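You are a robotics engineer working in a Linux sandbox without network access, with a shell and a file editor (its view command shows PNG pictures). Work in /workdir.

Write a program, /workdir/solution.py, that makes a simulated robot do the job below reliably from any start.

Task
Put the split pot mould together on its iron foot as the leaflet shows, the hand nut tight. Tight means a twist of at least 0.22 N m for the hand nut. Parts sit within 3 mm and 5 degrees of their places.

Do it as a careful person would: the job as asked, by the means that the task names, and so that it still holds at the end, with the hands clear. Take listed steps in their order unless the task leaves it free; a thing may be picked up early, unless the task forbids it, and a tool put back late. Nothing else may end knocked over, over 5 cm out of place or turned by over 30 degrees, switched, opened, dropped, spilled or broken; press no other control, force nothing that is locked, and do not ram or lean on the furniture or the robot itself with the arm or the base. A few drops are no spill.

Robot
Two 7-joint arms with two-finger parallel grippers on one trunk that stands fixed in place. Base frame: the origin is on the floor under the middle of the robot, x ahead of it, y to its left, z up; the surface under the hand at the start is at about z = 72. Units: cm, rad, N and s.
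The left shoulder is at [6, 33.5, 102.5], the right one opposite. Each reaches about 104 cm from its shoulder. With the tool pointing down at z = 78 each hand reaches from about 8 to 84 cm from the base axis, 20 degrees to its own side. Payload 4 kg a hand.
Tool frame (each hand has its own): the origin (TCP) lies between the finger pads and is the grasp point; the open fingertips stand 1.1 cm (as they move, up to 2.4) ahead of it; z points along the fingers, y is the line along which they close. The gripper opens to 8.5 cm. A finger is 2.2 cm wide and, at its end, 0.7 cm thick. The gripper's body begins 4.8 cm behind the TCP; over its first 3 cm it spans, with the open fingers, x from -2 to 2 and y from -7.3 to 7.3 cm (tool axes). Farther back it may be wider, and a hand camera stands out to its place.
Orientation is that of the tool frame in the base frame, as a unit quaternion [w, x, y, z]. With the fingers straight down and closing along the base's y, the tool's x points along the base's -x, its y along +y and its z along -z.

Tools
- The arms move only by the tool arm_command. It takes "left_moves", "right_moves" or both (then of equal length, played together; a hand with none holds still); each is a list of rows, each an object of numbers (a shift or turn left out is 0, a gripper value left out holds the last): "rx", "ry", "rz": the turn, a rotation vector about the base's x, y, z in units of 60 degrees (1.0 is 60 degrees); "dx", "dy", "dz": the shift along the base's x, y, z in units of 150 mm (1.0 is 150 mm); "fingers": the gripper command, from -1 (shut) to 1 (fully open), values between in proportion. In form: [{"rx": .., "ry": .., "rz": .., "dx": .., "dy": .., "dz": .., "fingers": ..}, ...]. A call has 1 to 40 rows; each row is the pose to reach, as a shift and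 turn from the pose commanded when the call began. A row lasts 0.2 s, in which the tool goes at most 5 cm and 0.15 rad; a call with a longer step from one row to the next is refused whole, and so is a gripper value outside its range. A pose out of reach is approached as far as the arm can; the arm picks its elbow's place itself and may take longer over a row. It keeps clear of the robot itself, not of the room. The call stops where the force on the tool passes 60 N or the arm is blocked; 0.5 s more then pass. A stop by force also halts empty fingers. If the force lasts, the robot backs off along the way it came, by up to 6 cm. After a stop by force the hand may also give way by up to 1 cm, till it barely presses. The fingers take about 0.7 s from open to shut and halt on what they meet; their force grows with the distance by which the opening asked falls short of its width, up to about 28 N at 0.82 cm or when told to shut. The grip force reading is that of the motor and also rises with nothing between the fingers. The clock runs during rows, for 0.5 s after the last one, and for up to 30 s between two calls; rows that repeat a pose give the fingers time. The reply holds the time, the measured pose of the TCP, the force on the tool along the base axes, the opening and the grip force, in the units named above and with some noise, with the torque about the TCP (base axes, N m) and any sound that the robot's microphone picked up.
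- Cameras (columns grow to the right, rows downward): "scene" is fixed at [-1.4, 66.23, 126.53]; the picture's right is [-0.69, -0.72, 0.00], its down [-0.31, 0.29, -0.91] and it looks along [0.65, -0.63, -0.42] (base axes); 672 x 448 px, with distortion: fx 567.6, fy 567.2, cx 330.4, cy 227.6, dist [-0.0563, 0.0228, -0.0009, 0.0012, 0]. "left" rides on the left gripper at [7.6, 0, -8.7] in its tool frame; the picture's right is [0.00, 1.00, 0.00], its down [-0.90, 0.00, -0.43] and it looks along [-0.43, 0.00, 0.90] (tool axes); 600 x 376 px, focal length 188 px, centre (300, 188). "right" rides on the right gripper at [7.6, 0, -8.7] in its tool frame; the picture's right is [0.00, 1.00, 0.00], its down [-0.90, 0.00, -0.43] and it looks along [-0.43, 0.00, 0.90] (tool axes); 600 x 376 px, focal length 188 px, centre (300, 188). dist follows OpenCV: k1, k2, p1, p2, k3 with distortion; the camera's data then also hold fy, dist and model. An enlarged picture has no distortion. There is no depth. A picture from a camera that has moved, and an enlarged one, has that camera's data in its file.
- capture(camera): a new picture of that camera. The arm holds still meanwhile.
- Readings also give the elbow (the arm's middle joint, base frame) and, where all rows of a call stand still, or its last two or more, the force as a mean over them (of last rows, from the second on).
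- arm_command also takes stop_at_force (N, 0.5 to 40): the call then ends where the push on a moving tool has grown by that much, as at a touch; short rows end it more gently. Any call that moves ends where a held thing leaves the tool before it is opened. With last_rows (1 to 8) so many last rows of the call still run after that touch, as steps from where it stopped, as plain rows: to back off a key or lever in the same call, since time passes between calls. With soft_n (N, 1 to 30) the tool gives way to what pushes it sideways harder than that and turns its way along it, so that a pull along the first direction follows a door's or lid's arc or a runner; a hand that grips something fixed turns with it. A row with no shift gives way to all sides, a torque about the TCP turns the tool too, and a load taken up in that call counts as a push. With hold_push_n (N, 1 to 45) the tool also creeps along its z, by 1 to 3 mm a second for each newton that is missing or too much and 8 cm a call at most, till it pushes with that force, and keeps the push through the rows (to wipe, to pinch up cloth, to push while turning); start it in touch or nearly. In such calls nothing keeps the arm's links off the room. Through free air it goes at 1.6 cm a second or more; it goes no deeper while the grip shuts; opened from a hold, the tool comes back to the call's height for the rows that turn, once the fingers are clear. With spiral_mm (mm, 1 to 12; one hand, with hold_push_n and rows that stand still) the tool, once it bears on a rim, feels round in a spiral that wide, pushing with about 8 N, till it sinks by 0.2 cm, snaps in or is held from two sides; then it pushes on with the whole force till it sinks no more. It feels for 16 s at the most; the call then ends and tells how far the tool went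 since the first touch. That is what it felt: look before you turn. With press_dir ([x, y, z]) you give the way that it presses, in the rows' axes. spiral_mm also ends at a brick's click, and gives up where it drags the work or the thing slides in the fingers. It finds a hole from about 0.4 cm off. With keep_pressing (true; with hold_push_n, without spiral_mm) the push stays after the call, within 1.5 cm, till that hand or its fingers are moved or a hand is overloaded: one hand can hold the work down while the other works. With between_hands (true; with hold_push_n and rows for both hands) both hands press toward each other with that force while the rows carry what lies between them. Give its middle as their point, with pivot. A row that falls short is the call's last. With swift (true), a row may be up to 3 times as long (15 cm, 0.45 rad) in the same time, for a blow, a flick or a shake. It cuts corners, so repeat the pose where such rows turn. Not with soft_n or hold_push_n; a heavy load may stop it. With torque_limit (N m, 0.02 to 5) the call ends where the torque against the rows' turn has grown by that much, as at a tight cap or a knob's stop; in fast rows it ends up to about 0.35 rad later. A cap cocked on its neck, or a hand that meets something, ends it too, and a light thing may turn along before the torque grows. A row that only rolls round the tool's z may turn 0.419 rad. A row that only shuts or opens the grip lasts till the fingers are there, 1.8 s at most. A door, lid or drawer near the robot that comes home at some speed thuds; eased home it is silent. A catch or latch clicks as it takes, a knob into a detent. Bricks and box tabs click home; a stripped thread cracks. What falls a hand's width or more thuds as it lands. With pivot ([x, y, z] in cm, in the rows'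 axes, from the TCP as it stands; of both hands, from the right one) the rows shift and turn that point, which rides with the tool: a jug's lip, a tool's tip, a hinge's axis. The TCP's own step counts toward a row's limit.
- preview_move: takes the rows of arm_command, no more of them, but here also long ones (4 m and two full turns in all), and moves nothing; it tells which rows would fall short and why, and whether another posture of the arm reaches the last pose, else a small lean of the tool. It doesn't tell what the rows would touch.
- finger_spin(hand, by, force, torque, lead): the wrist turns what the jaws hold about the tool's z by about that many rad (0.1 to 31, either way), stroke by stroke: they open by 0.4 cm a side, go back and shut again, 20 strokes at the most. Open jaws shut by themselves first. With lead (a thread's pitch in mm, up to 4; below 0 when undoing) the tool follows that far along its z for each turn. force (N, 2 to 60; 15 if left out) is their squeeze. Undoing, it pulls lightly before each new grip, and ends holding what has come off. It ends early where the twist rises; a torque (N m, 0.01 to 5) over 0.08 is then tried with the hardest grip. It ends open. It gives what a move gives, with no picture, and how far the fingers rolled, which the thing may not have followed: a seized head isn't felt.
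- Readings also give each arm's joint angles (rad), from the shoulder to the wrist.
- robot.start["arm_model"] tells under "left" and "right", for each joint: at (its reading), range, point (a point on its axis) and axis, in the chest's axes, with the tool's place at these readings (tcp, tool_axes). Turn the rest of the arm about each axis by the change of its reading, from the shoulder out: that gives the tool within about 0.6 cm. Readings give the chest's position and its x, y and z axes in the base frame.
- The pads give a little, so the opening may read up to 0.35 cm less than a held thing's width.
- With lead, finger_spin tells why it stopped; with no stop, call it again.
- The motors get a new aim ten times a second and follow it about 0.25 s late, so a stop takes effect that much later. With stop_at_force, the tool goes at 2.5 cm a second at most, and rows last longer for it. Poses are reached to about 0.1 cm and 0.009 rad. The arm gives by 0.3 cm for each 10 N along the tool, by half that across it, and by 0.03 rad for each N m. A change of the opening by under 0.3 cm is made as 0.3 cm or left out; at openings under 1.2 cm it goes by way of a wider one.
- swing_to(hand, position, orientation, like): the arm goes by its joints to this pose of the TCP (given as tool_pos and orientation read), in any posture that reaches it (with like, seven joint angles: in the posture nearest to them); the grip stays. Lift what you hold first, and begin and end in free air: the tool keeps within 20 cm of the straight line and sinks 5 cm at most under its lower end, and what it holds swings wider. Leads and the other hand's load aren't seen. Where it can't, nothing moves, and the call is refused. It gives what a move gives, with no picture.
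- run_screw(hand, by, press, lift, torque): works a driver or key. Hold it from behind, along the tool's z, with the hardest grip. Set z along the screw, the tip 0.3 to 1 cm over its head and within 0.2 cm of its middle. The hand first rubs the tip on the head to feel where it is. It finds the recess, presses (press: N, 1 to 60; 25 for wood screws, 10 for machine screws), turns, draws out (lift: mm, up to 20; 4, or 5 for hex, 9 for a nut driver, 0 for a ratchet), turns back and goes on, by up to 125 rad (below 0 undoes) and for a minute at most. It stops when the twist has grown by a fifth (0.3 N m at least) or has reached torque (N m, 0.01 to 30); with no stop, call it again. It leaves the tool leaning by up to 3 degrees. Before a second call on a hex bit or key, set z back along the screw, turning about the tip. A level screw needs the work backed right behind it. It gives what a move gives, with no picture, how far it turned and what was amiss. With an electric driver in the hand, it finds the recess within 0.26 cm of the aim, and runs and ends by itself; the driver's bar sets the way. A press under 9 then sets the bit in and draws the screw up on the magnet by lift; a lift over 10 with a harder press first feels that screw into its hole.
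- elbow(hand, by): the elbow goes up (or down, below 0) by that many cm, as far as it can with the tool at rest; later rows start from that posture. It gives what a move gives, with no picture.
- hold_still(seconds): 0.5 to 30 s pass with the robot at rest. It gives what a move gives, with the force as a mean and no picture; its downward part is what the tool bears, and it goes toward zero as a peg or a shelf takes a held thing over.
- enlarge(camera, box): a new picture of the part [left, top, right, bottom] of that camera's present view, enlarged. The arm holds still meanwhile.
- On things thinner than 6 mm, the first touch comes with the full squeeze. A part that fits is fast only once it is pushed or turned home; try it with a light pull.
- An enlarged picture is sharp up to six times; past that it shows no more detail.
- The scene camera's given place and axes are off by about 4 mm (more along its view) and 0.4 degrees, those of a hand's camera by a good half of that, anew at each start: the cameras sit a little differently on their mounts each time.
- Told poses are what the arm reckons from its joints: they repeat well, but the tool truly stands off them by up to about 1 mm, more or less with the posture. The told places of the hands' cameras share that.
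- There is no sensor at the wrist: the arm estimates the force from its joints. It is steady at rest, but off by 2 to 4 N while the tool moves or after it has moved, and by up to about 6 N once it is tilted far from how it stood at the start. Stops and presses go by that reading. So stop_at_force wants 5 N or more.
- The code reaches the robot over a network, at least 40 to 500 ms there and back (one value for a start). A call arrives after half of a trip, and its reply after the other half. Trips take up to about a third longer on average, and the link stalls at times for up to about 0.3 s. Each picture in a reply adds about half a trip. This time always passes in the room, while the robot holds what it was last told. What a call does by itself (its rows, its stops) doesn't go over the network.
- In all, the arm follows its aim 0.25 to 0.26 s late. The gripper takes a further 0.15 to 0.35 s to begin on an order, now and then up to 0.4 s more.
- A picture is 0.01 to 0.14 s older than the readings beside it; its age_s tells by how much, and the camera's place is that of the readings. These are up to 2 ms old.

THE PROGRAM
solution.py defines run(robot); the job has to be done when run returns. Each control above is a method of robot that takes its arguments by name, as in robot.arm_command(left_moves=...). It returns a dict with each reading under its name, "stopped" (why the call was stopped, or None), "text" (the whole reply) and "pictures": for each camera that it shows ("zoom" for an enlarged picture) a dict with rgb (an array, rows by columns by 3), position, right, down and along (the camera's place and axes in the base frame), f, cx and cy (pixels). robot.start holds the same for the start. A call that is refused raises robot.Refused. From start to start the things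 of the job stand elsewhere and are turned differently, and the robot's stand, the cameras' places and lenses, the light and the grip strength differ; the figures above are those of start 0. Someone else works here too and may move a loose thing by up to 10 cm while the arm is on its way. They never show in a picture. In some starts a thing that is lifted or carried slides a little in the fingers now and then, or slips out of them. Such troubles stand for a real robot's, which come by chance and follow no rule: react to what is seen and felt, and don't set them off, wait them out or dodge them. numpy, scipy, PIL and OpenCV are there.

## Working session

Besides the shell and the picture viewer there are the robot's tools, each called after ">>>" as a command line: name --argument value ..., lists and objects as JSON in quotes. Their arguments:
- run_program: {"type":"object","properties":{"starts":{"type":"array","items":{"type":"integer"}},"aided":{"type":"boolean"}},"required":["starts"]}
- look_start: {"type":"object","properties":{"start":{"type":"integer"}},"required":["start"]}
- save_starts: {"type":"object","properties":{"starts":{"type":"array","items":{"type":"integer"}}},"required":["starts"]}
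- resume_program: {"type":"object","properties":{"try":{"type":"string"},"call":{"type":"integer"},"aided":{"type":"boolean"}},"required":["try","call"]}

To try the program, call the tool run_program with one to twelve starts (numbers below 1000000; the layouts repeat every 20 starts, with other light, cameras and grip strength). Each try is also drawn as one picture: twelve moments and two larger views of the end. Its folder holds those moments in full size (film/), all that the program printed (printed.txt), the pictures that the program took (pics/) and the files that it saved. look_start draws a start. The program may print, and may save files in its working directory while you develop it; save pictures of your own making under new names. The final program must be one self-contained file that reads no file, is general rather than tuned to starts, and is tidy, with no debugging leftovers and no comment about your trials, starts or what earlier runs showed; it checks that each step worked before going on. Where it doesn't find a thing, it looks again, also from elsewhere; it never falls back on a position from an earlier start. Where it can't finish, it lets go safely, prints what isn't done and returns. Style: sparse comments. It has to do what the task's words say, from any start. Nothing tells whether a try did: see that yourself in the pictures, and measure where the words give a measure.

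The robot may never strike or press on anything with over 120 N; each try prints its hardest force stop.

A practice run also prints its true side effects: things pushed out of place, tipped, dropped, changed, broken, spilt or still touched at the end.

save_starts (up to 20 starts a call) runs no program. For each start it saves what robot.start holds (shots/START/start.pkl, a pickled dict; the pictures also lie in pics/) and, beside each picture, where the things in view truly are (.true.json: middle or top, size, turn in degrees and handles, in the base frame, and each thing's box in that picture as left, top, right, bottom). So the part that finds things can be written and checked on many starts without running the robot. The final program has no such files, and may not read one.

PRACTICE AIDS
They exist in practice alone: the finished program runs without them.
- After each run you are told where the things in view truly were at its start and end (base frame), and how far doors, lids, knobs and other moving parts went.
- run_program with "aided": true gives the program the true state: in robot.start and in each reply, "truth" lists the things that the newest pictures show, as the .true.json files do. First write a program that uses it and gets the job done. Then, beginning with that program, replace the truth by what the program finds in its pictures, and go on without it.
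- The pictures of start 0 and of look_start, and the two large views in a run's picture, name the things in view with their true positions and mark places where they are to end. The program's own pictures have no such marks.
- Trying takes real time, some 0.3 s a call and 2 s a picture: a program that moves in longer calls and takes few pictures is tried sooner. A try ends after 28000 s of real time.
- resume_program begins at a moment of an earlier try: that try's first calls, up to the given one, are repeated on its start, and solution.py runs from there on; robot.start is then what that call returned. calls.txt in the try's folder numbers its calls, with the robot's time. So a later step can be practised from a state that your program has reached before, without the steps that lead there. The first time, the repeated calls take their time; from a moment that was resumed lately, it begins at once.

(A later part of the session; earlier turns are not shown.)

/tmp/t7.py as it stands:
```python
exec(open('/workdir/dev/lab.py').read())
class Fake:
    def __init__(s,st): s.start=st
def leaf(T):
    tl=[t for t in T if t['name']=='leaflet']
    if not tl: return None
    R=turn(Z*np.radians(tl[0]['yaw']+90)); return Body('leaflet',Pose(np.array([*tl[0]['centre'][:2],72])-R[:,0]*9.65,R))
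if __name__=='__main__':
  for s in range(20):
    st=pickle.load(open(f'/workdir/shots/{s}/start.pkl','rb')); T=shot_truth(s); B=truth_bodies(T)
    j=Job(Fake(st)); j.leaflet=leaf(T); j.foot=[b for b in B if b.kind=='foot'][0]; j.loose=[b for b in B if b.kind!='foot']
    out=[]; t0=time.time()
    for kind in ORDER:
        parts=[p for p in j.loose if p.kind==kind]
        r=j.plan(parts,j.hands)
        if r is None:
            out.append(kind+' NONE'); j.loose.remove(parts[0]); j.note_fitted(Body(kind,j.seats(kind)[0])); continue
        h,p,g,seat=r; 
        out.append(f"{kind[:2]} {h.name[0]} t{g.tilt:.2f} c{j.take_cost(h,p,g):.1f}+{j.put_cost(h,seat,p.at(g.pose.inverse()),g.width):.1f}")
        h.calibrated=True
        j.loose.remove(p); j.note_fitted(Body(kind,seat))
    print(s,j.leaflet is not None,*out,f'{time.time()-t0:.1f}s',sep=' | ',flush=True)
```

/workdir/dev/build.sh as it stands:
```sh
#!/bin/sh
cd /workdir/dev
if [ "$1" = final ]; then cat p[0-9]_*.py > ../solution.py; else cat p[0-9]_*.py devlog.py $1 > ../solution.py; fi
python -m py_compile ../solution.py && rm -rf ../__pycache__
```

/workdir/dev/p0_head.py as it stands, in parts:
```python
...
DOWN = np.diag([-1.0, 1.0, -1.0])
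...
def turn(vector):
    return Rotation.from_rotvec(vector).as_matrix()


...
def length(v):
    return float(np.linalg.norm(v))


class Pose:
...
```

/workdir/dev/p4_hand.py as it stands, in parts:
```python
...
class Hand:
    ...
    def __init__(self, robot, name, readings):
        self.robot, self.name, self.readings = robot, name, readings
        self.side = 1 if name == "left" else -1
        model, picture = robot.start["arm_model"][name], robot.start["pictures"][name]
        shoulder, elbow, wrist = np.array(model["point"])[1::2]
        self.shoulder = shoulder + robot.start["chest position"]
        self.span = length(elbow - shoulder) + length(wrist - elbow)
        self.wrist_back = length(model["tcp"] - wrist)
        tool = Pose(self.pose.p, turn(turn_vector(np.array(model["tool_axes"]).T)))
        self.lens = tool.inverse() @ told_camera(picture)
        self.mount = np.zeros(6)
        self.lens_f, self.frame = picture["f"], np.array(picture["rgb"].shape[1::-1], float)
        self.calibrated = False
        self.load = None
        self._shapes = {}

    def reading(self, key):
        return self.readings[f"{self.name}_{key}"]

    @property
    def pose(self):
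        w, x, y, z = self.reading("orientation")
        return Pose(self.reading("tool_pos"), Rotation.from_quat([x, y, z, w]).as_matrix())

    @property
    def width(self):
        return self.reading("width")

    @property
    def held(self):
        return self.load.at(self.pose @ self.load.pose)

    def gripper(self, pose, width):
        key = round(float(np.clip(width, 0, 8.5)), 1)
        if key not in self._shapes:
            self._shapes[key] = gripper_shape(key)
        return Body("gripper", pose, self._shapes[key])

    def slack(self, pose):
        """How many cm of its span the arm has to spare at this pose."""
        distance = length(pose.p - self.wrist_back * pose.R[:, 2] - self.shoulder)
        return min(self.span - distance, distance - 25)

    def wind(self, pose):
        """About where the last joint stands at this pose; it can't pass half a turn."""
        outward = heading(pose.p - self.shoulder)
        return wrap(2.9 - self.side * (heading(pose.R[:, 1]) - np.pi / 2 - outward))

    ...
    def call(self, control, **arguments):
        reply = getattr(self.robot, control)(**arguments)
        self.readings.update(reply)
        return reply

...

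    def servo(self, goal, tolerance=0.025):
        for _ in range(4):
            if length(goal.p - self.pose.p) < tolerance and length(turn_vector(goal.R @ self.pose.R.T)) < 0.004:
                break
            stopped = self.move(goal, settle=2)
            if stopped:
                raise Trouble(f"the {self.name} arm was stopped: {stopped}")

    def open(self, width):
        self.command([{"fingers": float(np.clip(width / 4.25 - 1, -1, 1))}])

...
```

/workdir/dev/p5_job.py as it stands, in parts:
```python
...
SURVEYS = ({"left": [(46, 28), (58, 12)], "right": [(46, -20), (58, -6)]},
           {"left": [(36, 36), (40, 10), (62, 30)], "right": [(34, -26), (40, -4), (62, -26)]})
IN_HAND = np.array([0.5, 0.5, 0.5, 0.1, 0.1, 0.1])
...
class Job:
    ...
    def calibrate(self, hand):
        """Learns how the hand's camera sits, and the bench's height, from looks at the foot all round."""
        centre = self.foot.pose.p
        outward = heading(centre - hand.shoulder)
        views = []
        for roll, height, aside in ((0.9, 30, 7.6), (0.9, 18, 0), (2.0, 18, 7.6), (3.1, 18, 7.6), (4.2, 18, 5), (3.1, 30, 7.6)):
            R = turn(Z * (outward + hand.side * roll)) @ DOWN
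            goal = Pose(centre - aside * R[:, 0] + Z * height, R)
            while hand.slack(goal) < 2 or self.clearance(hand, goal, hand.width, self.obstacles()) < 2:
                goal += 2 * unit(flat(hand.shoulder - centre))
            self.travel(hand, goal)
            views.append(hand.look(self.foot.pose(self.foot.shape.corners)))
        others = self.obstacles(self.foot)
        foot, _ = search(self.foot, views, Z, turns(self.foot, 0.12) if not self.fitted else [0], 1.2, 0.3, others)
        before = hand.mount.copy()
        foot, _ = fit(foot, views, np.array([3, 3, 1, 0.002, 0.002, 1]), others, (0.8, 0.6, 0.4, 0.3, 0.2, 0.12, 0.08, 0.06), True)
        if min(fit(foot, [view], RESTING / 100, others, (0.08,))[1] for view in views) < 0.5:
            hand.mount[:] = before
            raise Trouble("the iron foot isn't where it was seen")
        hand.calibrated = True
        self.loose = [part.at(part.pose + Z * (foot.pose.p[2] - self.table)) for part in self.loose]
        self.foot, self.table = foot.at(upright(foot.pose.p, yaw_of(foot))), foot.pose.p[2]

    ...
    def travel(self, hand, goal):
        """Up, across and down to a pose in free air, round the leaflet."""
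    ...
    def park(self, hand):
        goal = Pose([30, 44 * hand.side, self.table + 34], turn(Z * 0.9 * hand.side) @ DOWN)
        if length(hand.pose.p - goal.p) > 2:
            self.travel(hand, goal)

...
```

```bash
cd /workdir; cat runs/005_start2[0-3]/printed.txt | cut -c1-170; python - <<'EOF'
import pickle
L=pickle.load(open('runs/007_start9/log.pkl','rb'))
for n,kw,r in L['calls']:
    if n=='arm_command': print(r['left_elbow'], r['right_elbow'])
for s in range(6):
    st=pickle.load(open(f'shots/{s}/start.pkl','rb')); print(st['left_tool_pos'],st['left_joint angles'],st['right_tool_pos'],st['right_joint angles'])
EOF
```

```text
[ 53.3   2.6 102. ] [53.3, 2.48, 101.96] [0.304, 0.7, -0.586, 1.035, 0.367, 1.494, 2.342]
[45.7  2.6 92. ] [45.72, 2.62, 91.96] [0.297, 0.648, -0.593, 1.487, 0.377, 1.129, 2.183]
[45.7 10.2 90. ] [45.74, 10.18, 90.04] [0.396, 0.515, -0.183, 1.684, 0.112, 0.953, 0.953]
[38.1  2.6 90. ] [38.07, 2.63, 89.96] [0.902, 0.475, 0.211, 1.754, -0.12, 0.929, -0.639]
[43.7  2.6 92. ] [43.75, 2.59, 92.05] [1.122, 0.415, 0.382, 1.866, 0.161, 0.646, -0.906]
[ 38.1   2.6 102. ] [38.16, 2.58, 102.01] [0.941, 0.349, 0.262, 1.522, -0.091, 1.29, -0.668]
[ 51.9  -4.5 102. ] [51.84, -4.48, 101.99] [0.14, 0.723, -0.887, 1.129, 0.534, 1.511, 2.224]
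[44.3 -4.5 92. ] [44.34, -4.51, 92.04] [0.119, 0.684, -0.874, 1.569, 0.559, 1.155, 2.026]
[ 44.3 -12.1  90. ] [44.32, -12.03, 90.05] [0.173, 0.508, -0.471, 1.759, 0.281, 0.934, 0.812]
[36.7 -4.5 90. ] [36.69, -4.47, 90.03] [0.681, 0.431, -0.089, 1.819, 0.047, 0.894, -0.794]
[42.3 -4.5 92. ] [42.34, -4.44, 92.0] [0.899, 0.358, 0.086, 1.939, 0.384, 0.634, -1.11]
[ 36.7  -4.5 102. ] [36.73, -4.49, 101.95] [0.707, 0.291, -0.051, 1.599, 0.014, 1.25, -0.756]
[ 55.2   3.7 102. ] [55.2, 3.66, 102.1] [0.351, 0.703, -0.422, 0.974, 0.269, 1.511, 2.443]
[47.6  3.7 92. ] [47.57, 3.62, 91.92] [0.354, 0.63, -0.436, 1.461, 0.283, 1.115, 2.297]
[47.6 11.3 90. ] [47.59, 11.33, 89.95] [0.456, 0.529, -0.031, 1.649, 0.019, 0.969, 1.079]
[40.   3.7 90. ] [39.96, 3.67, 89.99] [0.958, 0.497, 0.365, 1.733, -0.215, 0.951, -0.504]
[45.6  3.7 92. ] [45.57, 3.75, 91.98] [1.166, 0.44, 0.524, 1.859, 0.019, 0.627, -0.733]
[ 40.    3.7 102. ] [39.98, 3.69, 102.03] [1.0, 0.372, 0.422, 1.506, -0.155, 1.302, -0.56]
[ 62.4  -3.2 102. ] [62.47, -3.31, 101.95] [0.342, 0.934, -0.586, 0.557, 0.469, 1.721, 2.496]
[54.8 -3.2 92. ] [54.86, -3.22, 91.99] [0.246, 0.805, -0.618, 1.199, 0.45, 1.269, 2.302]
[ 54.8 -10.8  90. ] [54.78, -10.73, 90.03] [0.288, 0.677, -0.244, 1.391, 0.176, 1.091, 1.011]
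[47.2 -3.2 90. ] [47.16, -3.18, 90.07] [0.71, 0.604, 0.138, 1.506, -0.089, 1.04, -0.546]
[52.8 -3.2 92. ] [52.82, -3.18, 92.0] [0.869, 0.527, 0.278, 1.658, 0.106, 0.693, -0.721]
[ 47.2  -3.2 102. ] [47.18, -3.23, 101.95] [0.723, 0.497, 0.169, 1.288, -0.084, 1.365, -0.559]
[19.61, 31.59, 142.3] [1.08, -56.31, 137.2]
[16.66, 36.1, 143.11] [1.08, -56.31, 137.2]
[31.51, 28.91, 135.71] [1.08, -56.31, 137.2]
[2.2, 31.4, 144.4] [1.08, -56.31, 137.2]
[2.2, 31.4, 144.4] [28.19, -46.01, 135.8]
[2.2, 31.4, 144.4] [39.79, -34.5, 127.52]
[41.21, 20.53, 111.78] [-0.016, 0.164, -0.429, 1.464, 0.068, 1.525, 2.73] [43.27, -15.6, 106.81] [-0.103, 0.328, -0.75, 1.485, 0.223, 1.415, 2.487]
[43.49, 14.89, 109.77] [0.005, 0.307, -0.623, 1.388, 0.178, 1.504, 2.522] [42.86, -16.72, 112.02] [-0.047, 0.267, -0.628, 1.363, 0.155, 1.562, 2.574]
[46.01, 28.96, 104.33] [-0.696, 0.482, -1.215, 1.569, 0.456, 1.408, 2.585] [52.69, -13.3, 103.03] [0.019, 0.578, -0.686, 1.248, 0.354, 1.435, 2.471]
[48.07, 25.29, 107.18] [-0.115, 0.312, -0.412, 1.429, 0.124, 1.426, 2.845] [40.89, -21.05, 108.48] [-0.389, 0.232, -0.899, 1.564, 0.182, 1.435, 2.62]
[41.91, 18.99, 110.81] [-0.068, 0.209, -0.555, 1.456, 0.11, 1.504, 2.658] [41.64, -19.65, 111.77] [-0.309, 0.25, -0.874, 1.433, 0.192, 1.545, 2.587]
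[45.29, 30.02, 103.26] [-0.405, 0.283, -0.625, 1.63, 0.171, 1.285, 2.894] [45.22, -8.49, 111.36] [0.312, 0.386, -0.393, 1.19, 0.145, 1.588, 2.466]
```

```bash
cd /workdir/dev; python - <<'EOF'
s=open('p4_hand.py').read()
s=s.replace('''        self.span = length(elbow - shoulder) + length(wrist - elbow)
''','''        self.upper, self.fore = length(elbow - shoulder), length(wrist - elbow)
''')
s=s.replace('''        """How many cm of its span the arm has to spare at this pose."""
        distance = length(pose.p - self.wrist_back * pose.R[:, 2] - self.shoulder)
        return min(self.span - distance, distance - 25)
''','''        """About how many cm this pose lies from a stretched arm or from an upright upper arm."""
        wrist = pose.p - self.wrist_back * pose.R[:, 2] - self.shoulder
        over_shoulder = length(wrist - self.upper * Z) - self.fore
        return min(self.upper + self.fore - length(wrist), over_shoulder, length(wrist) - 25)
''')
s=s.replace('''    def servo(self''','''    @property
    def twisted(self):
        """Whether the elbow has left its usual place over and ahead of the shoulder."""
        joints = self.reading("joint angles")
        return joints[1] < 0 or abs(joints[0]) > 1.9 or abs(joints[2]) > 1.9

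    def untwist(self, goal):
        x, y, z, w = Rotation.from_matrix(goal.R).as_quat()
        self.call("swing_to", hand=self.name, position=goal.p.tolist(), orientation=[w, x, y, z],
                  like=[0, 0.4, -0.3, 1.4, 0.1, 1.4, float(self.wind(goal))])

    def servo(self''')
open('p4_hand.py','w').write(s)
s=open('p5_job.py').read()
s=s.replace("Pose([30, 44 * hand.side, self.table + 34], turn(Z * 0.9 * hand.side) @ DOWN)","Pose([44, 46 * hand.side, self.table + 32], turn(Z * 1.3 * hand.side) @ DOWN)")
s=s.replace('''{"left": [(36, 36), (40, 10), (62, 30)], "right": [(34, -26), (40, -4), (62, -26)]})''','''{"left": [(44, 40), (40, 8), (62, 30)], "right": [(44, -30), (40, -4), (62, -26)]})''')
open('p5_job.py','w').write(s)
EOF
./build.sh; python /tmp/t7.py | grep -c NONE
```

```text
0
```

>>> run_program --starts '[9]' --aided true

```text
start 9: the program ran to its end; ended at 22 s after 9 calls; force stops 0; side effects: none; picture: runs/008_start9/film.png
truly, at the start (base frame, cm): iron mould foot middle [49.3, -11.8, 77.8], turned -142.0 degrees; dovetailed core middle [35.6, -6.8, 75.5], turned 9.0 degrees; wide mould cheek middle [48.2, 6.7, 75.5], turned -103.0 degrees; wide mould cheek middle [54.2, 17.6, 75.5], turned 148.0 degrees; narrow mould cheek middle [37.6, -28.5, 75.5], turned 177.0 degrees; narrow mould cheek middle [44.5, -26.5, 75.5], turned -46.0 degrees; clamp plate middle [36.1, 3.9, 72.8], turned -100.0 degrees; hand nut middle [34.2, 17.8, 72.8], turned -161.0 degrees; trigger of the sprayer middle [61.2, -50.1, 89.1], turned to -0.0 degrees (shut 0.0, open 20.0); spray head of the water sprayer middle [60.8, -52.3, 83.1], turned -100.0 degrees; small bristle brush middle [62.0, -40.0, 73.7], turned 105.0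 degrees; water sprayer middle [60.5, -54.0, 79.8], turned -100.0 degrees; blank plywood tag middle [43.0, 24.0, 72.1], turned -90.0 degrees; sanding block middle [67.0, -24.0, 73.5], turned 80.0 degrees; leaflet middle [74.3, 6.2, 85.3], turned -94.0 degrees
truly, at the end (base frame, cm): iron mould foot middle [49.3, -11.8, 77.8], turned -142.0 degrees; dovetailed core middle [35.6, -6.8, 75.5], turned 9.0 degrees; wide mould cheek middle [48.2, 6.7, 75.5], turned -103.0 degrees; wide mould cheek middle [54.2, 17.6, 75.5], turned 148.0 degrees; narrow mould cheek middle [37.6, -28.5, 75.5], turned 177.0 degrees; narrow mould cheek middle [44.5, -26.5, 75.5], turned -46.0 degrees; clamp plate middle [36.1, 3.9, 72.8], turned -100.0 degrees; hand nut middle [34.2, 17.8, 72.8], turned -161.0 degrees; rubber stamp middle [39.0, 39.0, 75.9], turned 90.0 degrees; ink pad middle [43.0, 52.0, 72.8], turned -90.0 degrees; leaflet middle [74.3, 6.2, 85.3], turned -94.0 degrees; sanding block middle [67.0, -24.0, 73.5], turned 80.0 degrees; blank plywood tag middle [43.0, 24.0, 72.1], turned -90.0 degrees; kitchen scale tare button middle [36.4, 74.5, 73.9], slid to -0.0 (shut 0.0, open 0.2); small bristle brush middle [62.0, -40.0, 73.7], turned 105.0 degrees; trigger of the sprayer middle [61.2, -50.1, 89.1], turned to -0.0 degrees (shut 0.0, open 20.0)
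truly, parts that move: trigger of the sprayer turns from 0 (shut) to 20 (open) degrees: -0 at the start, -0 to -0 on the way, -0 at the end; kitchen scale tare button slides from 0 (shut) to 2 (open) mm: -0 at the start, -0 to -0 on the way, -0 at the end
Not done: the right arm doesn't reach [ 58.  -6. 104.]
```

```bash
cd /workdir; cat runs/008_start9/dev.txt; python - <<'EOF'
import pickle, numpy as np
L=pickle.load(open('runs/008_start9/log.pkl','rb'))
for n,kw,r in L['calls']:
    if n=='arm_command':
        h='left' if 'left_moves' in kw else 'right'
        print(h, r[h+'_joint angles'], r[h+'_elbow'], [round(x['rz'],2) for x in kw[h+'_moves']])
st=pickle.load(open('shots/9/start.pkl','rb')); print(st['right_joint angles'], st['right_elbow'], st['right_tool_pos']); print(st['arm_model']['right'])
EOF
```

```text
[0 0s] > survey
[1 4s]    cmd16 r  [ 44.05 -46.06 103.96] F [0.  0.8 1.2] M [-0.27  0.06 -0.2 ] w 8.52 j7 1.609 
[2 7s]    cmd12 l  [ 45.97  28.   104.  ] F [-0.8 -0.3  1.6] M [ 0.24 -0.2   0.23] w 8.52 j7 2.894 
[4 11s]    cmd12 l  [ 58.    11.97 103.97] F [-0.9  1.4  1.5] M [-0.15 -0.22  0.05] w 8.52 j7 2.592 
[6 15s]    cmd17 l  [ 44.02  45.98 104.07] F [0.2 0.2 1.1] M [ 0.04 -0.24  0.22] w 8.52 j7 2.149 
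[7 19s]    cmd16 r  [ 45.97 -19.99 104.05] F [ 0.6 -0.2  0.3] M [-0.26  0.01 -0.28] w 8.52 j7 2.135 
[9 22s]    cmd12 r  [ 56.01  -8.45 104.01] F [1.8 0.5 1. ] M [-0.41  0.21 -0.06] w 8.52 j7 2.138 
[9 22s] TROUBLE in survey the right arm doesn't reach [ 58.  -6. 104.]
[9 22s] cpu 0.84079014
right [1.876, -0.567, 1.698, 1.63, 0.565, 1.456, 1.609] [13.78, -53.71, 138.3] [0.0, 0.0, -0.12, -0.25, -0.37, -0.5, -0.62, -0.74, -0.87, -0.99, -1.12, -1.24, -1.24, -1.24, -1.24, -1.24]
left [-0.227, 0.274, -0.456, 1.59, 0.122, 1.307, 2.894] [16.66, 36.1, 143.11] [0.0, 0.0, -0.0, -0.0, -0.0, -0.0, -0.0, -0.0, -0.0, -0.0, -0.0, -0.0]
left [0.182, 0.668, -0.447, 0.983, 0.271, 1.541, 2.592] [31.51, 28.91, 135.71] [0.0, 0.0, -0.0, -0.0, -0.0, -0.0, -0.0, -0.0, -0.0, -0.0, -0.0, -0.0]
left [-0.433, 0.239, -0.127, 1.604, 0.03, 1.297, 2.149] [14.7, 37.6, 143.4] [0.0, 0.0, 0.11, 0.23, 0.34, 0.45, 0.56, 0.68, 0.79, 0.9, 1.01, 1.13, 1.24, 1.24, 1.24, 1.24, 1.24]
right [2.56, -0.724, 1.555, 1.578, 0.721, 1.567, 2.135] [29.51, -47.09, 134.41] [0.0, 0.0, 0.12, 0.25, 0.37, 0.5, 0.62, 0.75, 0.87, 1.0, 1.12, 1.24, 1.24, 1.24, 1.24, 1.24]
right [3.065, -0.951, 1.669, 1.042, 0.983, 1.796, 2.138] [39.92, -34.38, 127.4] [0.0, 0.0, -0.0, -0.0, -0.0, -0.0, -0.0, -0.0, 0.0, 0.0, 0.0, 0.0]
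[2.091, -0.686, 1.333, 1.627, 0.668, 1.676, 2.402] [19.89, -55.22, 135.4] [42.64, -33.76, 108.18]
{'at': [2.09038, -0.68661, 1.33308, 1.627, 0.66881, 1.67534, 2.40087], 'range': [[-3.05433, 3.05433], [-2.19911, 2.19911], [-3.05433, 3.05433], [0.03491, 2.53073], [-3.05433, 3.05433], [-2.04204, 2.04204], [-3.05433, 3.05433]], 'point': [[6.0, -33.0, -12.84], [6.47, -32.73, 0.0], [13.64, -43.99, 16.27], [19.89, -55.23, 32.94], [34.83, -40.91, 35.53], [42.6, -33.79, 36.65], [42.61, -33.78, 19.9]], 'axis': [[0.0, 0.0, 1.0], [-0.8681, -0.4965, 0.0], [-0.3147, 0.5502, -0.7735], [-0.5776, 0.5357, 0.616], [-0.7344, -0.6705, -0.1055], [-0.6742, 0.7386, -0.0007], [-0.0014, -0.0003, 1.0]], 'slides': [False, False, False, False, False, False, False], 'tcp': [42.63, -33.77, 5.7], 'tool_axes': [[-1.0, 0.0008, -0.0014], [0.0008, 1.0, 0.0003], [0.0014, 0.0003, -1.0]]}
```

```bash
cd /workdir; python - <<'EOF'
import pickle, numpy as np
np.set_printoptions(precision=2,suppress=True,linewidth=200)
for s in list(range(20))+[40,49,59]:
    st=pickle.load(open(f'shots/{s}/start.pkl','rb')); print(s,*[np.array(st[k]) for k in ('left_tool_pos','left_joint angles','right_tool_pos','right_joint angles')])
EOF
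```

```text
0 [ 41.21  20.53 111.78] [-0.02  0.16 -0.43  1.46  0.07  1.52  2.73] [ 43.27 -15.6  106.81] [-0.1   0.33 -0.75  1.49  0.22  1.42  2.49]
1 [ 43.49  14.89 109.77] [ 0.01  0.31 -0.62  1.39  0.18  1.5   2.52] [ 42.86 -16.72 112.02] [-0.05  0.27 -0.63  1.36  0.15  1.56  2.57]
2 [ 46.01  28.96 104.33] [-0.7   0.48 -1.22  1.57  0.46  1.41  2.58] [ 52.69 -13.3  103.03] [ 0.02  0.58 -0.69  1.25  0.35  1.44  2.47]
3 [ 48.07  25.29 107.18] [-0.12  0.31 -0.41  1.43  0.12  1.43  2.85] [ 40.89 -21.05 108.48] [-0.39  0.23 -0.9   1.56  0.18  1.44  2.62]
4 [ 41.91  18.99 110.81] [-0.07  0.21 -0.56  1.46  0.11  1.5   2.66] [ 41.64 -19.65 111.77] [-0.31  0.25 -0.87  1.43  0.19  1.54  2.59]
5 [ 45.29  30.02 103.26] [-0.41  0.28 -0.62  1.63  0.17  1.28  2.89] [ 45.22  -8.49 111.36] [ 0.31  0.39 -0.39  1.19  0.14  1.59  2.47]
6 [ 44.8   30.84 112.05] [-0.76  0.37 -1.2   1.4   0.35  1.6   2.73] [ 45.25  -8.3  105.6 ] [ 0.34  0.4  -0.33  1.35  0.13  1.41  2.47]
7 [ 49.08  23.31 104.07] [-0.33  0.45 -0.85  1.46  0.34  1.39  2.61] [ 42.44 -17.72 107.46] [-0.21  0.29 -0.81  1.52  0.21  1.42  2.53]
8 [ 44.34  12.1  109.84] [ 0.13  0.35 -0.54  1.32  0.17  1.52  2.49] [ 47.66 -25.99 102.87] [-0.59  0.57 -1.25  1.54  0.55  1.42  2.45]
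9 [ 44.35  12.23 112.12] [ 0.14  0.34 -0.53  1.25  0.17  1.59  2.5 ] [ 42.64 -33.76 108.18] [ 2.09 -0.69  1.33  1.63  0.67  1.68  2.4 ]
10 [ 46.61  27.96 108.67] [-0.13  0.25 -0.34  1.45  0.08  1.45  2.94] [ 44.67 -10.9  107.68] [ 0.19  0.36 -0.48  1.36  0.17  1.46  2.48]
11 [ 51.32  17.92 102.04] [-0.19  0.57 -0.88  1.38  0.44  1.4   2.45] [ 48.03 -25.48 104.74] [-0.49  0.47 -1.04  1.48  0.41  1.42  2.58]
12 [ 42.32  17.9  109.48] [-0.    0.23 -0.51  1.47  0.11  1.47  2.64] [ 46.25 -28.49 105.65] [-0.69  0.49 -1.25  1.53  0.47  1.46  2.56]
13 [ 40.75  21.33 108.82] [-0.58  0.32 -1.22  1.55  0.31  1.48  2.49] [ 44.95  -9.73 102.84] [ 0.19  0.41 -0.52  1.45  0.21  1.33  2.42]
14 [ 43.04  16.11 108.74] [-0.29  0.4  -1.06  1.44  0.34  1.5   2.38] [ 48.89 -23.66 107.11] [-0.48  0.55 -1.19  1.38  0.51  1.54  2.47]
15 [ 42.57  17.29 108.78] [-0.11  0.27 -0.68  1.47  0.17  1.46  2.57] [ 44.38 -12.   105.73] [ 0.07  0.38 -0.64  1.43  0.22  1.41  2.44]
16 [ 48.21  25.18 106.72] [-0.21  0.34 -0.56  1.44  0.18  1.42  2.79] [ 43.58 -14.6  110.91] [ 0.06  0.3  -0.56  1.35  0.15  1.54  2.54]
17 [ 42.64  17.26 110.59] [ 0.    0.24 -0.53  1.42  0.12  1.51  2.62] [ 41.95 -18.84 111.46] [-0.26  0.26 -0.84  1.43  0.19  1.54  2.57]
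18 [ 43.49  14.9  110.91] [ 0.01  0.3  -0.63  1.35  0.18  1.54  2.52] [ 49.61 -22.29 102.22] [-0.29  0.48 -0.83  1.47  0.35  1.35  2.58]
19 [ 41.88  18.86 108.52] [ 0.03  0.2  -0.43  1.52  0.08  1.44  2.68] [ 51.05 -18.39 103.77] [-0.17  0.53 -0.81  1.35  0.38  1.43  2.51]
40 [ 42.05  18.55 106.54] [-0.15  0.26 -0.69  1.56  0.17  1.38  2.59] [ 44.93  -9.79 106.42] [ 0.25  0.38 -0.42  1.36  0.15  1.43  2.47]
49 [ 44.51  11.62 105.04] [ 0.02  0.41 -0.74  1.44  0.28  1.4   2.38] [ 45.76 -29.31 108.9 ] [-0.75  0.53 -1.4   1.46  0.52  1.58  2.53]
59 [ 47.82  25.87 102.34] [-0.39  0.41 -0.82  1.55  0.31  1.31  2.67] [ 53.   -11.98 101.52] [ 0.05  0.6  -0.68  1.25  0.37  1.41  2.44]
```

```bash
cd /workdir/dev; python - <<'EOF'
s=open('p5_job.py').read()
s=s.replace('''            self.travel(hand, goal)

    def take_turn(self, hand):
        self.park(self.hands[self.hands[0] is hand])
''','''            self.travel(hand, goal)
        if hand.twisted:
            hand.untwist(goal)

    def take_turn(self, hand):
        self.park(self.hands[self.hands[0] is hand])
        if hand.twisted:
            self.park(hand)
''')
open('p5_job.py','w').write(s)
EOF
./build.sh
```

```text
(no output)
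```

>>> run_program --starts '[9]' --aided true

```text
start 9: the program ran to its end; ended at 191 s after 99 calls; force stops 0; side effects: pm narrow1 is still touched; picture: runs/009_start9/film.png
truly, at the start (base frame, cm): iron mould foot middle [49.3, -11.8, 77.8], turned -142.0 degrees; dovetailed core middle [35.6, -6.8, 75.5], turned 9.0 degrees; wide mould cheek middle [48.2, 6.7, 75.5], turned -103.0 degrees; wide mould cheek middle [54.2, 17.6, 75.5], turned 148.0 degrees; narrow mould cheek middle [37.6, -28.5, 75.5], turned 177.0 degrees; narrow mould cheek middle [44.5, -26.5, 75.5], turned -46.0 degrees; clamp plate middle [36.1, 3.9, 72.8], turned -100.0 degrees; hand nut middle [34.2, 17.8, 72.8], turned -161.0 degrees; trigger of the sprayer middle [61.2, -50.1, 89.1], turned to -0.0 degrees (shut 0.0, open 20.0); spray head of the water sprayer middle [60.8, -52.3, 83.1], turned -100.0 degrees; small bristle brush middle [62.0, -40.0, 73.7], turned 105.0 degrees; water sprayer middle [60.5, -54.0, 79.8], turned -100.0 degrees; blank plywood tag middle [43.0, 24.0, 72.1], turned -90.0 degrees; sanding block middle [67.0, -24.0, 73.5], turned 80.0 degrees; leaflet middle [74.3, 6.2, 85.3], turned -94.0 degrees
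truly, at the end (base frame, cm): iron mould foot middle [49.3, -11.8, 77.8], turned -142.0 degrees; dovetailed core middle [49.3, -11.8, 77.1], turned -51.0 degrees; wide mould cheek middle [48.2, 6.7, 75.5], turned -103.0 degrees; wide mould cheek middle [54.2, 17.6, 75.5], turned 148.0 degrees; narrow mould cheek middle [46.6, -13.9, 77.1], turned -142.0 degrees; narrow mould cheek middle [52.0, -9.6, 77.1], turned 39.0 degrees; clamp plate middle [36.1, 3.9, 72.8], turned -100.0 degrees; hand nut middle [34.2, 17.8, 72.8], turned -161.0 degrees; sanding block middle [67.0, -24.0, 73.5], turned 80.0 degrees; leaflet middle [74.3, 6.2, 85.3], turned -94.0 degrees; rubber stamp middle [39.0, 39.0, 75.9], turned 90.0 degrees; ink pad middle [43.0, 52.0, 72.8], turned -90.0 degrees; small bristle brush middle [62.0, -40.0, 73.7], turned 105.0 degrees; blank plywood tag middle [43.0, 24.0, 72.1], turned -90.0 degrees; kitchen scale tare button middle [36.4, 74.5, 73.9], slid to -0.0 (shut 0.0, open 0.2); trigger of the sprayer middle [61.2, -50.1, 89.1], turned to -0.0 degrees (shut 0.0, open 20.0)
truly, parts that move: trigger of the sprayer turns from 0 (shut) to 20 (open) degrees: -0 at the start, -0 to -0 on the way, -0 at the end; kitchen scale tare button slides from 0 (shut) to 2 (open) mm: -0 at the start, -0 to -0 on the way, -0 at the end
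Not done: the narrow cheek sticks 0.6 cm above its seat
```

```bash
cd /workdir; cut -c1-230 runs/009_start9/dev.txt
```

```text
[0 0s] > survey
[1 4s]    cmd16 r  [ 43.98 -46.   103.96] F [-0.6  0.8  1.2] M [-0.35 -0.08 -0.26] w 8.52 j7 1.611 
[2 10s]    swing_to r {'position': [44.0, -46.0, 104.0], 'orientation': [np.float64(0.0), np.float64(0.6051864057360395), np.float64(0.7960837985490558), np.float64(0.0)], 'like': [0, 0.4, -0.3, 1.4, 0.1, 1.4, 1.939710791179042]} 
[2 10s]      TEXT []
[3 14s]    cmd12 l  [ 46.01  28.01 103.98] F [-0.4 -0.2  1.2] M [ 0.17 -0.25  0.16] w 8.52 j7 2.894 
[5 17s]    cmd12 l  [ 57.97  11.97 104.04] F [-1.  -0.2  1.1] M [-0.05 -0.3   0.15] w 8.52 j7 2.592 
[7 22s]    cmd17 l  [ 43.99  45.99 103.93] F [-1.1  0.   1.5] M [ 0.04 -0.25  0.16] w 8.52 j7 2.145 
[8 26s]    cmd16 r  [ 45.95 -20.   103.93] F [-0.8  0.8  0.3] M [-0.26 -0.32 -0.13] w 8.52 j7 2.719 
[10 29s]    cmd12 r  [ 57.98  -5.99 104.  ] F [-0.5  0.1  0.8] M [-0.03 -0.01 -0.21] w 8.52 j7 2.534 
[12 29s] < survey cpu 9.5 leaflet [64.59  7.04 72.  ] yaw -4.0 lean 0.0
      foot [ 48.83 -11.88  72.  ] yaw 42.4 lean 0.0
      core [35.16 -6.82 72.  ] yaw 9.7 lean 0.0
      narrow [ 37.15 -28.78  72.  ] yaw 175.5 lean 0.0
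      narrow [ 43.99 -26.95  72.  ] yaw -44.6 lean 0.0
      wide [47.79  6.76 72.  ] yaw -102.9 lean 0.0
      wide [53.81 17.71 72.  ] yaw 147.8 lean 0.0
      plate [35.56  3.91 72.  ] yaw 3.1 lean 0.0
      nut [33.72 17.86 72.  ] yaw 18.8 lean 0.0
[12 29s] > add core
[12 29s] > plan
[12 29s] < plan cpu 0.3 right core [35.16 -6.82 72.  ] yaw 9.7 lean 0.0 grip [0.   0.   6.55] tilt 0 seat [ 48.83 -11.88  73.5 ] -48 wind -0.81 -1.53 slack 14.3 23.0
[12 29s] > calibrate right
[13 42s]    cmd10 r  [ 55.72 -15.15 102.03] F [ 0.4 -0.1  1.4] M [-0.21  0.09 -0.12] w 8.52 j7 2.246 
[15 45s]    cmd11 r  [ 48.88 -11.85  90.02] F [-0.1  0.1  0.2] M [-0.22  0.03 -0.02] w 8.52 j7 2.096 
[17 49s]    cmd14 r  [ 49.07 -19.46  90.  ] F [2.1 2.8 0.2] M [-0.58  0.31 -0.11] w 8.52 j7 1.306 
[19 53s]    cmd14 r  [ 42.17 -15.5   89.99] F [0.9 0.4 1.8] M [-0.41  0.2  -0.06] w 8.52 j7 0.176 
[21 57s]    cmd14 r  [44.69 -9.12 89.96] F [ 2.3 -0.6  1.3] M [-0.2   0.34 -0.03] w 8.52 j7 -0.857 
[23 61s]    cmd14 r  [ 42.14 -15.55 102.03] F [1.4 0.3 0.8] M [-0.16  0.28 -0.11] w 8.52 j7 0.15 
[24 61s] fit/calibrate/g v[4, 5, 6, 7, 8, 9] foot [ 49.3  -11.79  72.32] yaw 38.7 lean 0.1 support 0.95 | true [49.3, -11.8] z[72.0, 83.6] yaw -142.0 tilt 0
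[24 61s] fit/<genexpr>/calibrate v[4] foot [ 49.3  -11.79  72.32] yaw 38.7 lean 0.1 support 0.97 | true [49.3, -11.8] z[72.0, 83.6] yaw -142.0 tilt 0
[24 61s] fit/<genexpr>/calibrate v[5] foot [ 49.3  -11.79  72.32] yaw 38.7 lean 0.1 support 0.86 | true [49.3, -11.8] z[72.0, 83.6] yaw -142.0 tilt 0
[24 61s] fit/<genexpr>/calibrate v[6] foot [ 49.3  -11.79  72.32] yaw 38.7 lean 0.1 support 0.96 | true [49.3, -11.8] z[72.0, 83.6] yaw -142.0 tilt 0
[24 61s] fit/<genexpr>/calibrate v[7] foot [ 49.3  -11.79  72.32] yaw 38.7 lean 0.1 support 0.96 | true [49.3, -11.8] z[72.0, 83.6] yaw -142.0 tilt 0
[24 61s] fit/<genexpr>/calibrate v[8] foot [ 49.3  -11.79  72.32] yaw 38.7 lean 0.1 support 0.94 | true [49.3, -11.8] z[72.0, 83.6] yaw -142.0 tilt 0
[24 61s] fit/<genexpr>/calibrate v[9] foot [ 49.3  -11.79  72.32] yaw 38.7 lean 0.1 support 0.96 | true [49.3, -11.8] z[72.0, 83.6] yaw -142.0 tilt 0
[24 61s] < calibrate cpu 1.0 mount [0.099, 0.228, 0.14] [-3.0, -0.1, 1.7] table 72.32
[24 61s] > plan
[24 61s] < plan cpu 0.0 right core [35.16 -6.82 72.32] yaw 9.7 lean 0.0 grip [0.   0.   6.55] tilt 0 seat [ 49.3  -11.79  73.82] -51 wind -0.81 -1.59 slack 14.4 23.5
[25 65s]    cmd12 r  [35.19 -6.81 88.12] F [-0.7  0.3  1.1] M [-0.24 -0.07 -0.2 ] w 8.52 j7 -0.36 
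[26 65s] fit/measure/pick v[10] core [35.61 -6.86 72.33] yaw 98.8 lean 0.1 support 0.90 | true [35.6, -6.8] z[72.0, 79.0] yaw 9.0 tilt 0
[26 65s] > grasp right
[27 67s]    cmd1 r  [35.19 -6.81 88.12] F [-0.5  0.4  1.6] M [-0.4  -0.15 -0.19] w 6.24 j7 -0.368 
[28 68s]    cmd3 r  [35.52 -6.84 82.49] F [ 1.6 -0.3  1.2] M [-0.31  0.26 -0.11] w 6.24 j7 -0.316 
[29 71s]    cmd9 r {'stop_at_force': 8} [35.64 -6.82 78.92] F [ 0.1  0.5 -0.2] M [-0.32  0.01 -0.26] w 6.19 j7 -0.291 
[30 72s]    cmd3 r  [35.55 -6.85 78.83] F [-0.1  0.2 -1. ] M [-0.38 -0.14 -0.05] w 6.19 j7 -0.291 
[31 73s]    cmd3 r  [35.7  -6.92 78.93] F [-0.8  0.1 -0.8] M [-0.3  -0.13 -0.23] w 6.24 j7 -0.278 
[32 75s]    cmd3 r  [35.55 -6.84 78.83] F [ 1.  -0.4  0.6] M [-0.13  0.15 -0.07] w 6.24 j7 -0.291 
[33 76s]    cmd3 r  [35.62 -6.8  78.82] F [1.6 0.2 0.7] M [-0.11  0.05 -0.16] w 6.24 j7 -0.288 
[34 78s]    cmd1 r  [35.63 -6.84 78.84] F [0.8 0.7 0.7] M [-0.37 -0.09 -0.12] w 4.8 j7 -0.288 
[35 79s]    cmd3 r  [35.62 -6.88 79.9 ] F [ 2.1  0.3 -0.3] M [-0.42  0.2  -0.08] w 4.8 j7 -0.298 
[36 82s]    cmd10 r  [35.59 -6.89 91.59] F [ 0.4  0.6 -0.4] M [-0.35 -0.02 -0.21] w 4.8 j7 -0.408 
[36 82s] > check_load right
[37 82s] fit/check_load/g v[11] core [35.52 -6.93 84.63] yaw 8.9 lean 0.5 support 0.86 | true [35.6, -6.9] z[84.2, 91.2] yaw 9.0 tilt 0
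[37 82s] < check_load cpu 0.1 load [-0.041, 0.002, 6.961] axis [0.004, 0.001, -1.0] x [1.0, 0.003, 0.004]
[37 82s] > sight right
[38 86s]    cmd14 r  [44.58 -5.91 92.1 ] F [ 1.7 -0.6  2.2] M [-0.3   0.51 -0.04] w 4.8 j7 -1.196 
[39 86s] fit/measure/sight v[12] foot [ 49.28 -11.8   72.34] yaw 37.5 lean 0.1 support 0.97 | true [49.3, -11.8] z[72.0, 83.6] yaw -142.0 tilt 0
[39 86s] < sight cpu 0.1 seat [49.272, -11.782, 73.819] -52.53
[39 86s] > insert right
[40 88s]    cmd4 r  [ 49.31 -11.8   91.69] F [-0.2 -0.2  0.5] M [-0.18  0.01 -0.05] w 4.8 j7 -1.052 
[40 88s] > check_load right
[41 88s] fit/check_load/g v[13] core [ 49.29 -11.81  84.68] yaw -52.3 lean 0.4 support 0.87 | true [49.3, -11.8] z[84.3, 91.3] yaw -52.0 tilt 0
[41 88s] < check_load cpu 0.1 load [-0.024, 0.004, 7.013] axis [-0.003, 0.0, -1.0] x [1.0, 0.003, -0.003]
[42 91s]    cmd9 r {'stop_at_force': 6} [ 49.29 -11.8   88.12] F [-0.2  0.1  0.2] M [-0.24 -0.01  0.06] w 4.8 j7 -1.011 
[43 92s]    cmd3 r  [ 49.32 -11.8   88.02] F [-0.7  0.5 -0.5] M [-0.28 -0.16 -0.14] w 4.8 j7 -0.998 
[44 94s]    cmd3 r  [ 49.37 -11.85  88.05] F [-1.1  0.3 -0.6] M [-0.22 -0.18 -0.14] w 4.8 j7 -1.014 
[45 95s]    cmd3 r  [ 49.23 -11.8   88.04] F [-0.2  0.2 -0.7] M [-0.17 -0.15 -0.03] w 4.8 j7 -1.016 
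[46 96s]    cmd3 r  [ 49.31 -11.76  87.98] F [ 0.7  0.1 -0.9] M [-0.27 -0.03  0.03] w 4.8 j7 -0.998 
[47 99s]    cmd9 r {'stop_at_force': 6} [ 49.33 -11.84  86.76] F [ 1.1 -0.3  0.7] M [-0.21  0.21 -0.27] w 4.8 j7 -0.997 
[48 104s]    cmd21 r {'stop_at_force': 6} [ 49.28 -11.82  81.  ] F [-0.5  1.1  0.6] M [-0.28 -0.1  -0.08] w 4.8 j7 -0.949 STOP stopped in row 21 (right hand): the force on the tool changed by as much as was asked; the commanded po
[48 104s] < insert cpu 0.1 left 0.17
[48 104s] > release right
[49 105s]    cmd1 r  [ 49.31 -11.87  80.99] F [-0.3 -0.5  0.3] M [-0.13  0.02 -0.23] w 5.71 j7 -0.942 
[50 107s]    cmd6 r  [ 49.31 -11.89  88.19] F [1.3 0.3 1.5] M [-0.25  0.24 -0.24] w 5.71 j7 -1.011 
[51 107s] fit/measure/add v[14] core [ 49.26 -11.81  74.02] yaw -52.2 lean 0.1 support 0.86 | true [49.3, -11.8] z[73.6, 80.6] yaw -52.0 tilt 0
[51 107s] > add narrow
[51 107s] > plan
[51 107s] < plan cpu 0.6 right narrow [ 37.15 -28.78  72.32] yaw 175.5 lean 0.0 grip [-0.1   0.    6.72] tilt 0 seat [ 46.57 -13.88  73.82] -143 wind -0.45 -0.03 slack 6.9 20.3
[52 111s]    cmd12 r  [ 37.25 -28.75  88.03] F [-0.1  0.6  2.3] M [-0.19  0.04  0.07] w 5.71 j7 -0.012 
[53 111s] fit/measure/pick v[15] narrow [ 37.59 -28.53  72.31] yaw 176.6 lean 0.0 support 0.97 | true [37.6, -28.5] z[72.0, 79.0] yaw 177.0 tilt 0
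[53 111s] > grasp right
[54 113s]    cmd1 r  [ 37.24 -28.75  88.02] F [-0.1  0.7  2.3] M [-0.19  0.04  0.07] w 4.99 j7 -0.012 
[55 114s]    cmd3 r  [ 37.71 -28.55  82.59] F [0.7 0.7 1.6] M [-0.47  0.15 -0.06] w 4.99 j7 0.094 
[56 117s]    cmd9 r {'stop_at_force': 8} [ 37.68 -28.52  79.01] F [ 1.2 -0.2  1.1] M [-0.11  0.23  0.06] w 4.99 j7 0.176 
[57 118s]    cmd3 r  [ 37.68 -28.53  79.04] F [ 1.  -0.2  1.3] M [-0.08  0.04 -0.15] w 4.99 j7 0.185 
[58 120s]    cmd3 r  [ 37.69 -28.52  79.03] F [1.6 0.4 1.4] M [-0.23 -0.02 -0.03] w 4.99 j7 0.183 
[59 121s]    cmd3 r  [ 37.7  -28.56  79.04] F [0.8 0.3 1.1] M [-0.34  0.08 -0.07] w 4.99 j7 0.178 
[60 123s]    cmd1 r  [ 37.71 -28.56  79.05] F [ 0.8 -0.1  1.4] M [-0.26  0.13 -0.04] w 3.6 j7 0.176 
[61 124s]    cmd3 r  [ 37.7  -28.56  80.04] F [ 0.9 -0.1  0.7] M [-0.29  0.15 -0.16] w 3.6 j7 0.161 
[62 127s]    cmd10 r  [ 37.66 -28.57  91.86] F [-0.5 -1.7  2.1] M [ 0.   -0.12 -0.13] w 3.6 j7 -0.056 
[62 127s] > check_load right
[63 127s] fit/check_load/g v[16] narrow [ 37.44 -28.61  85.23] yaw 176.9 lean 0.7 support 0.89 | true [37.5, -28.6] z[84.8, 91.8] yaw 176.0 tilt 0
[63 127s] < check_load cpu 0.1 load [-0.2, 0.049, 6.634] axis [0.007, -0.007, -1.0] x [-1.0, 0.008, -0.007]
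[63 127s] > sight right
[64 130s]    cmd12 r  [ 43.29 -16.27  91.71] F [0.7 0.5 0.9] M [-0.23  0.02 -0.06] w 3.6 j7 0.361 
[65 130s] fit/measure/sight v[17] foot [ 49.34 -11.8   72.32] yaw 37.9 lean 0.3 support 0.92 | true [49.3, -11.8] z[72.0, 83.6] yaw -142.0 tilt 0
[66 130s] fit/measure/sight v[18] core [ 49.38 -11.83  74.02] yaw -52.1 lean 0.4 support 0.85 | true [49.3, -11.8] z[73.6, 80.6] yaw -52.0 tilt 0
[66 130s] < sight cpu 0.2 seat [46.623, -13.941, 73.819] -142.15
[66 130s] > insert right
[67 133s]    cmd3 r  [ 46.5  -14.01  91.39] F [0.  0.3 0.4] M [-0.39 -0.04 -0.12] w 3.6 j7 0.346 
[67 133s] > check_load right
[68 133s] fit/check_load/g v[19] narrow [ 46.41 -14.09  84.74] yaw -143.2 lean 0.2 support 0.91 | true [46.4, -14.1] z[84.3, 91.4] yaw -143.0 tilt 1
[68 133s] < check_load cpu 0.1 load [-0.15, 0.026, 6.645] axis [0.002, -0.001, -1.0] x [-1.0, -0.009, -0.002]
[69 135s]    cmd8 r {'stop_at_force': 6} [ 46.54 -14.01  87.95] F [0.2 1.6 0.7] M [-0.48  0.07 -0.01] w 3.6 j7 0.374 
[70 137s]    cmd3 r  [ 46.56 -14.02  87.84] F [-0.5  1.   0.1] M [-0.49 -0.07 -0.03] w 3.6 j7 0.375 
[71 138s]    cmd3 r  [ 46.51 -13.91  87.85] F [0.1 0.7 0.3] M [-0.32  0.13 -0.26] w 3.6 j7 0.379 
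[72 139s]    cmd3 r  [ 46.57 -14.01  87.92] F [ 0.3  0.9 -0.6] M [-0.42  0.03 -0.07] w 3.6 j7 0.374 
[73 141s]    cmd3 r  [ 46.47 -14.05  87.8 ] F [1.4 1.4 0.1] M [-0.35  0.1  -0.17] w 3.6 j7 0.374 
[74 143s]    cmd10 r {'stop_at_force': 6} [ 46.69 -13.79  86.62] F [ 1.6 -0.1  0.1] M [-0.28  0.29 -0.02] w 3.6 j7 0.375 
[75 148s]    cmd22 r {'stop_at_force': 6} [ 46.73 -13.84  80.86] F [-0.9 -2.2  1. ] M [ 0.05 -0.29 -0.21] w 3.6 j7 0.4 STOP stopped in row 22 (right hand): the force on the tool changed by as much as was asked; the commanded pose 
[75 148s] < insert cpu 0.1 left 0.40
[75 148s] > release right
[76 150s]    cmd1 r  [ 46.74 -13.83  80.87] F [-0.8 -2.2  1.5] M [ 0.04 -0.28 -0.21] w 4.51 j7 0.4 
[77 152s]    cmd6 r  [ 46.7  -13.91  88.14] F [ 0.  -0.3 -0.2] M [-0.18  0.03 -0.2 ] w 4.51 j7 0.361 
[78 152s] fit/measure/add v[20] narrow [ 46.6  -13.96  73.95] yaw -141.9 lean 0.2 support 0.95 | true [46.6, -13.9] z[73.6, 80.6] yaw -142.0 tilt 0
[78 152s] > add narrow
[78 152s] > plan
[78 152s] < plan cpu 0.4 right narrow [ 43.99 -26.95  72.32] yaw -44.6 lean 0.0 grip [-0.1   0.    6.72] tilt 0 seat [52.04 -9.7  73.82] 38 wind -1.17 -0.05 slack 13.6 21.8
[79 157s]    cmd17 r  [ 43.96 -26.83  88.05] F [0.9 0.3 1.7] M [-0.21  0.13 -0.05] w 4.51 j7 -0.571 
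[80 157s] fit/measure/pick v[21] narrow [ 44.46 -26.45  72.27] yaw -45.9 lean 0.2 support 0.97 | true [44.5, -26.5] z[72.0, 79.0] yaw -46.0 tilt 0
[80 157s] > grasp right
[81 158s]    cmd1 r  [ 43.93 -26.84  88.08] F [0.6 0.1 1.7] M [-0.22  0.09 -0.06] w 5.04 j7 -0.571 
[82 160s]    cmd3 r  [ 44.34 -26.38  82.47] F [0.3 0.8 1.8] M [-0.51 -0.03 -0.05] w 5.04 j7 -0.525 
[83 162s]    cmd8 r {'stop_at_force': 8} [ 44.39 -26.36  79.07] F [0.7 0.2 2.5] M [-0.23  0.16 -0.12] w 5.04 j7 -0.464 
[84 164s]    cmd1 r  [ 44.4  -26.36  79.11] F [0.6 0.2 2.5] M [-0.2   0.14 -0.13] w 3.6 j7 -0.466 
[85 166s]    cmd3 r  [ 44.41 -26.38  80.12] F [0.9 0.6 0.9] M [-0.34  0.09 -0.02] w 3.6 j7 -0.482 
[86 168s]    cmd10 r  [ 44.4  -26.36  91.96] F [ 0.3 -0.3 -0.7] M [-0.29  0.11 -0.07] w 3.6 j7 -0.674 
[86 168s] > check_load right
[87 168s] fit/check_load/g v[22] narrow [ 44.43 -26.41  85.25] yaw -46.8 lean 0.4 support 0.96 | true [44.5, -26.4] z[84.8, 91.9] yaw -46.0 tilt 0
[87 168s] < check_load cpu 0.1 load [0.063, 0.026, 6.713] axis [0.005, -0.003, -1.0] x [1.0, 0.014, 0.005]
[87 168s] > sight right
[88 173s]    cmd17 r  [ 43.46 -16.42  91.8 ] F [1.5 0.3 0.4] M [-0.41  0.   -0.3 ] w 3.6 j7 0.389 
[89 173s] fit/measure/sight v[23] foot [ 49.3  -11.77  72.32] yaw 37.9 lean 0.3 support 0.88 | true [49.3, -11.8] z[72.0, 83.6] yaw -142.0 tilt 0
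[90 173s] fit/measure/sight v[24] core [ 49.38 -11.77  74.04] yaw -51.9 lean 0.3 support 0.85 | true [49.3, -11.8] z[73.6, 80.6] yaw -52.0 tilt 0
[90 173s] < sight cpu 0.2 seat [52.036, -9.654, 73.819] 38.11
[90 173s] > insert right
[91 175s]    cmd5 r  [52.15 -9.61 91.41] F [ 0.9 -1.2 -0.6] M [-0.08  0.13 -0.02] w 3.6 j7 0.358 
[91 175s] > check_load right
[92 175s] fit/check_load/g v[25] narrow [52.16 -9.61 84.52] yaw 38.9 lean 1.5 support 0.88 | true [52.2, -9.5] z[84.1, 91.2] yaw 39.0 tilt 1
[92 175s] < check_load cpu 0.1 load [-0.021, 0.043, 6.893] axis [0.029, -0.002, -1.0] x [1.0, 0.005, 0.029]
[93 178s]    cmd8 r {'stop_at_force': 6} [52.1  -9.59 88.21] F [-0.2 -0.8  0.8] M [-0.19 -0.05 -0.19] w 3.6 j7 0.36 
[94 179s]    cmd3 r  [52.09 -9.57 88.08] F [-0.4 -0.4  0.8] M [-0.26  0.16 -0.07] w 3.6 j7 0.368 
[95 181s]    cmd3 r  [52.01 -9.63 88.2 ] F [-0.2 -0.8  0.2] M [-0.26  0.04 -0.14] w 3.6 j7 0.353 
[96 182s]    cmd3 r  [52.1  -9.59 88.04] F [-0.3 -0.3  1. ] M [-0.18  0.   -0.3 ] w 3.6 j7 0.36 
[97 183s]    cmd3 r  [52.06 -9.55 88.11] F [0.2 0.3 0.5] M [-0.22 -0.01 -0.08] w 3.6 j7 0.36 
[98 186s]    cmd10 r {'stop_at_force': 6} [51.94 -9.71 86.87] F [1.2 0.5 1.6] M [-0.17 -0.21 -0.03] w 3.6 j7 0.367 
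[99 191s]    cmd22 r {'stop_at_force': 6} [51.83 -9.74 81.26] F [ 0.7 -0.1  1.4] M [-0.17 -0.05 -0.22] w 3.6 j7 0.389 STOP stopped in row 22 (right hand): the force on the tool changed by as much as was asked; the commanded pose n
[99 191s] TROUBLE in insert the narrow cheek sticks 0.6 cm above its seat
[99 191s] TROUBLE in add the narrow cheek sticks 0.6 cm above its seat
[99 191s] cpu 14.310095336
```

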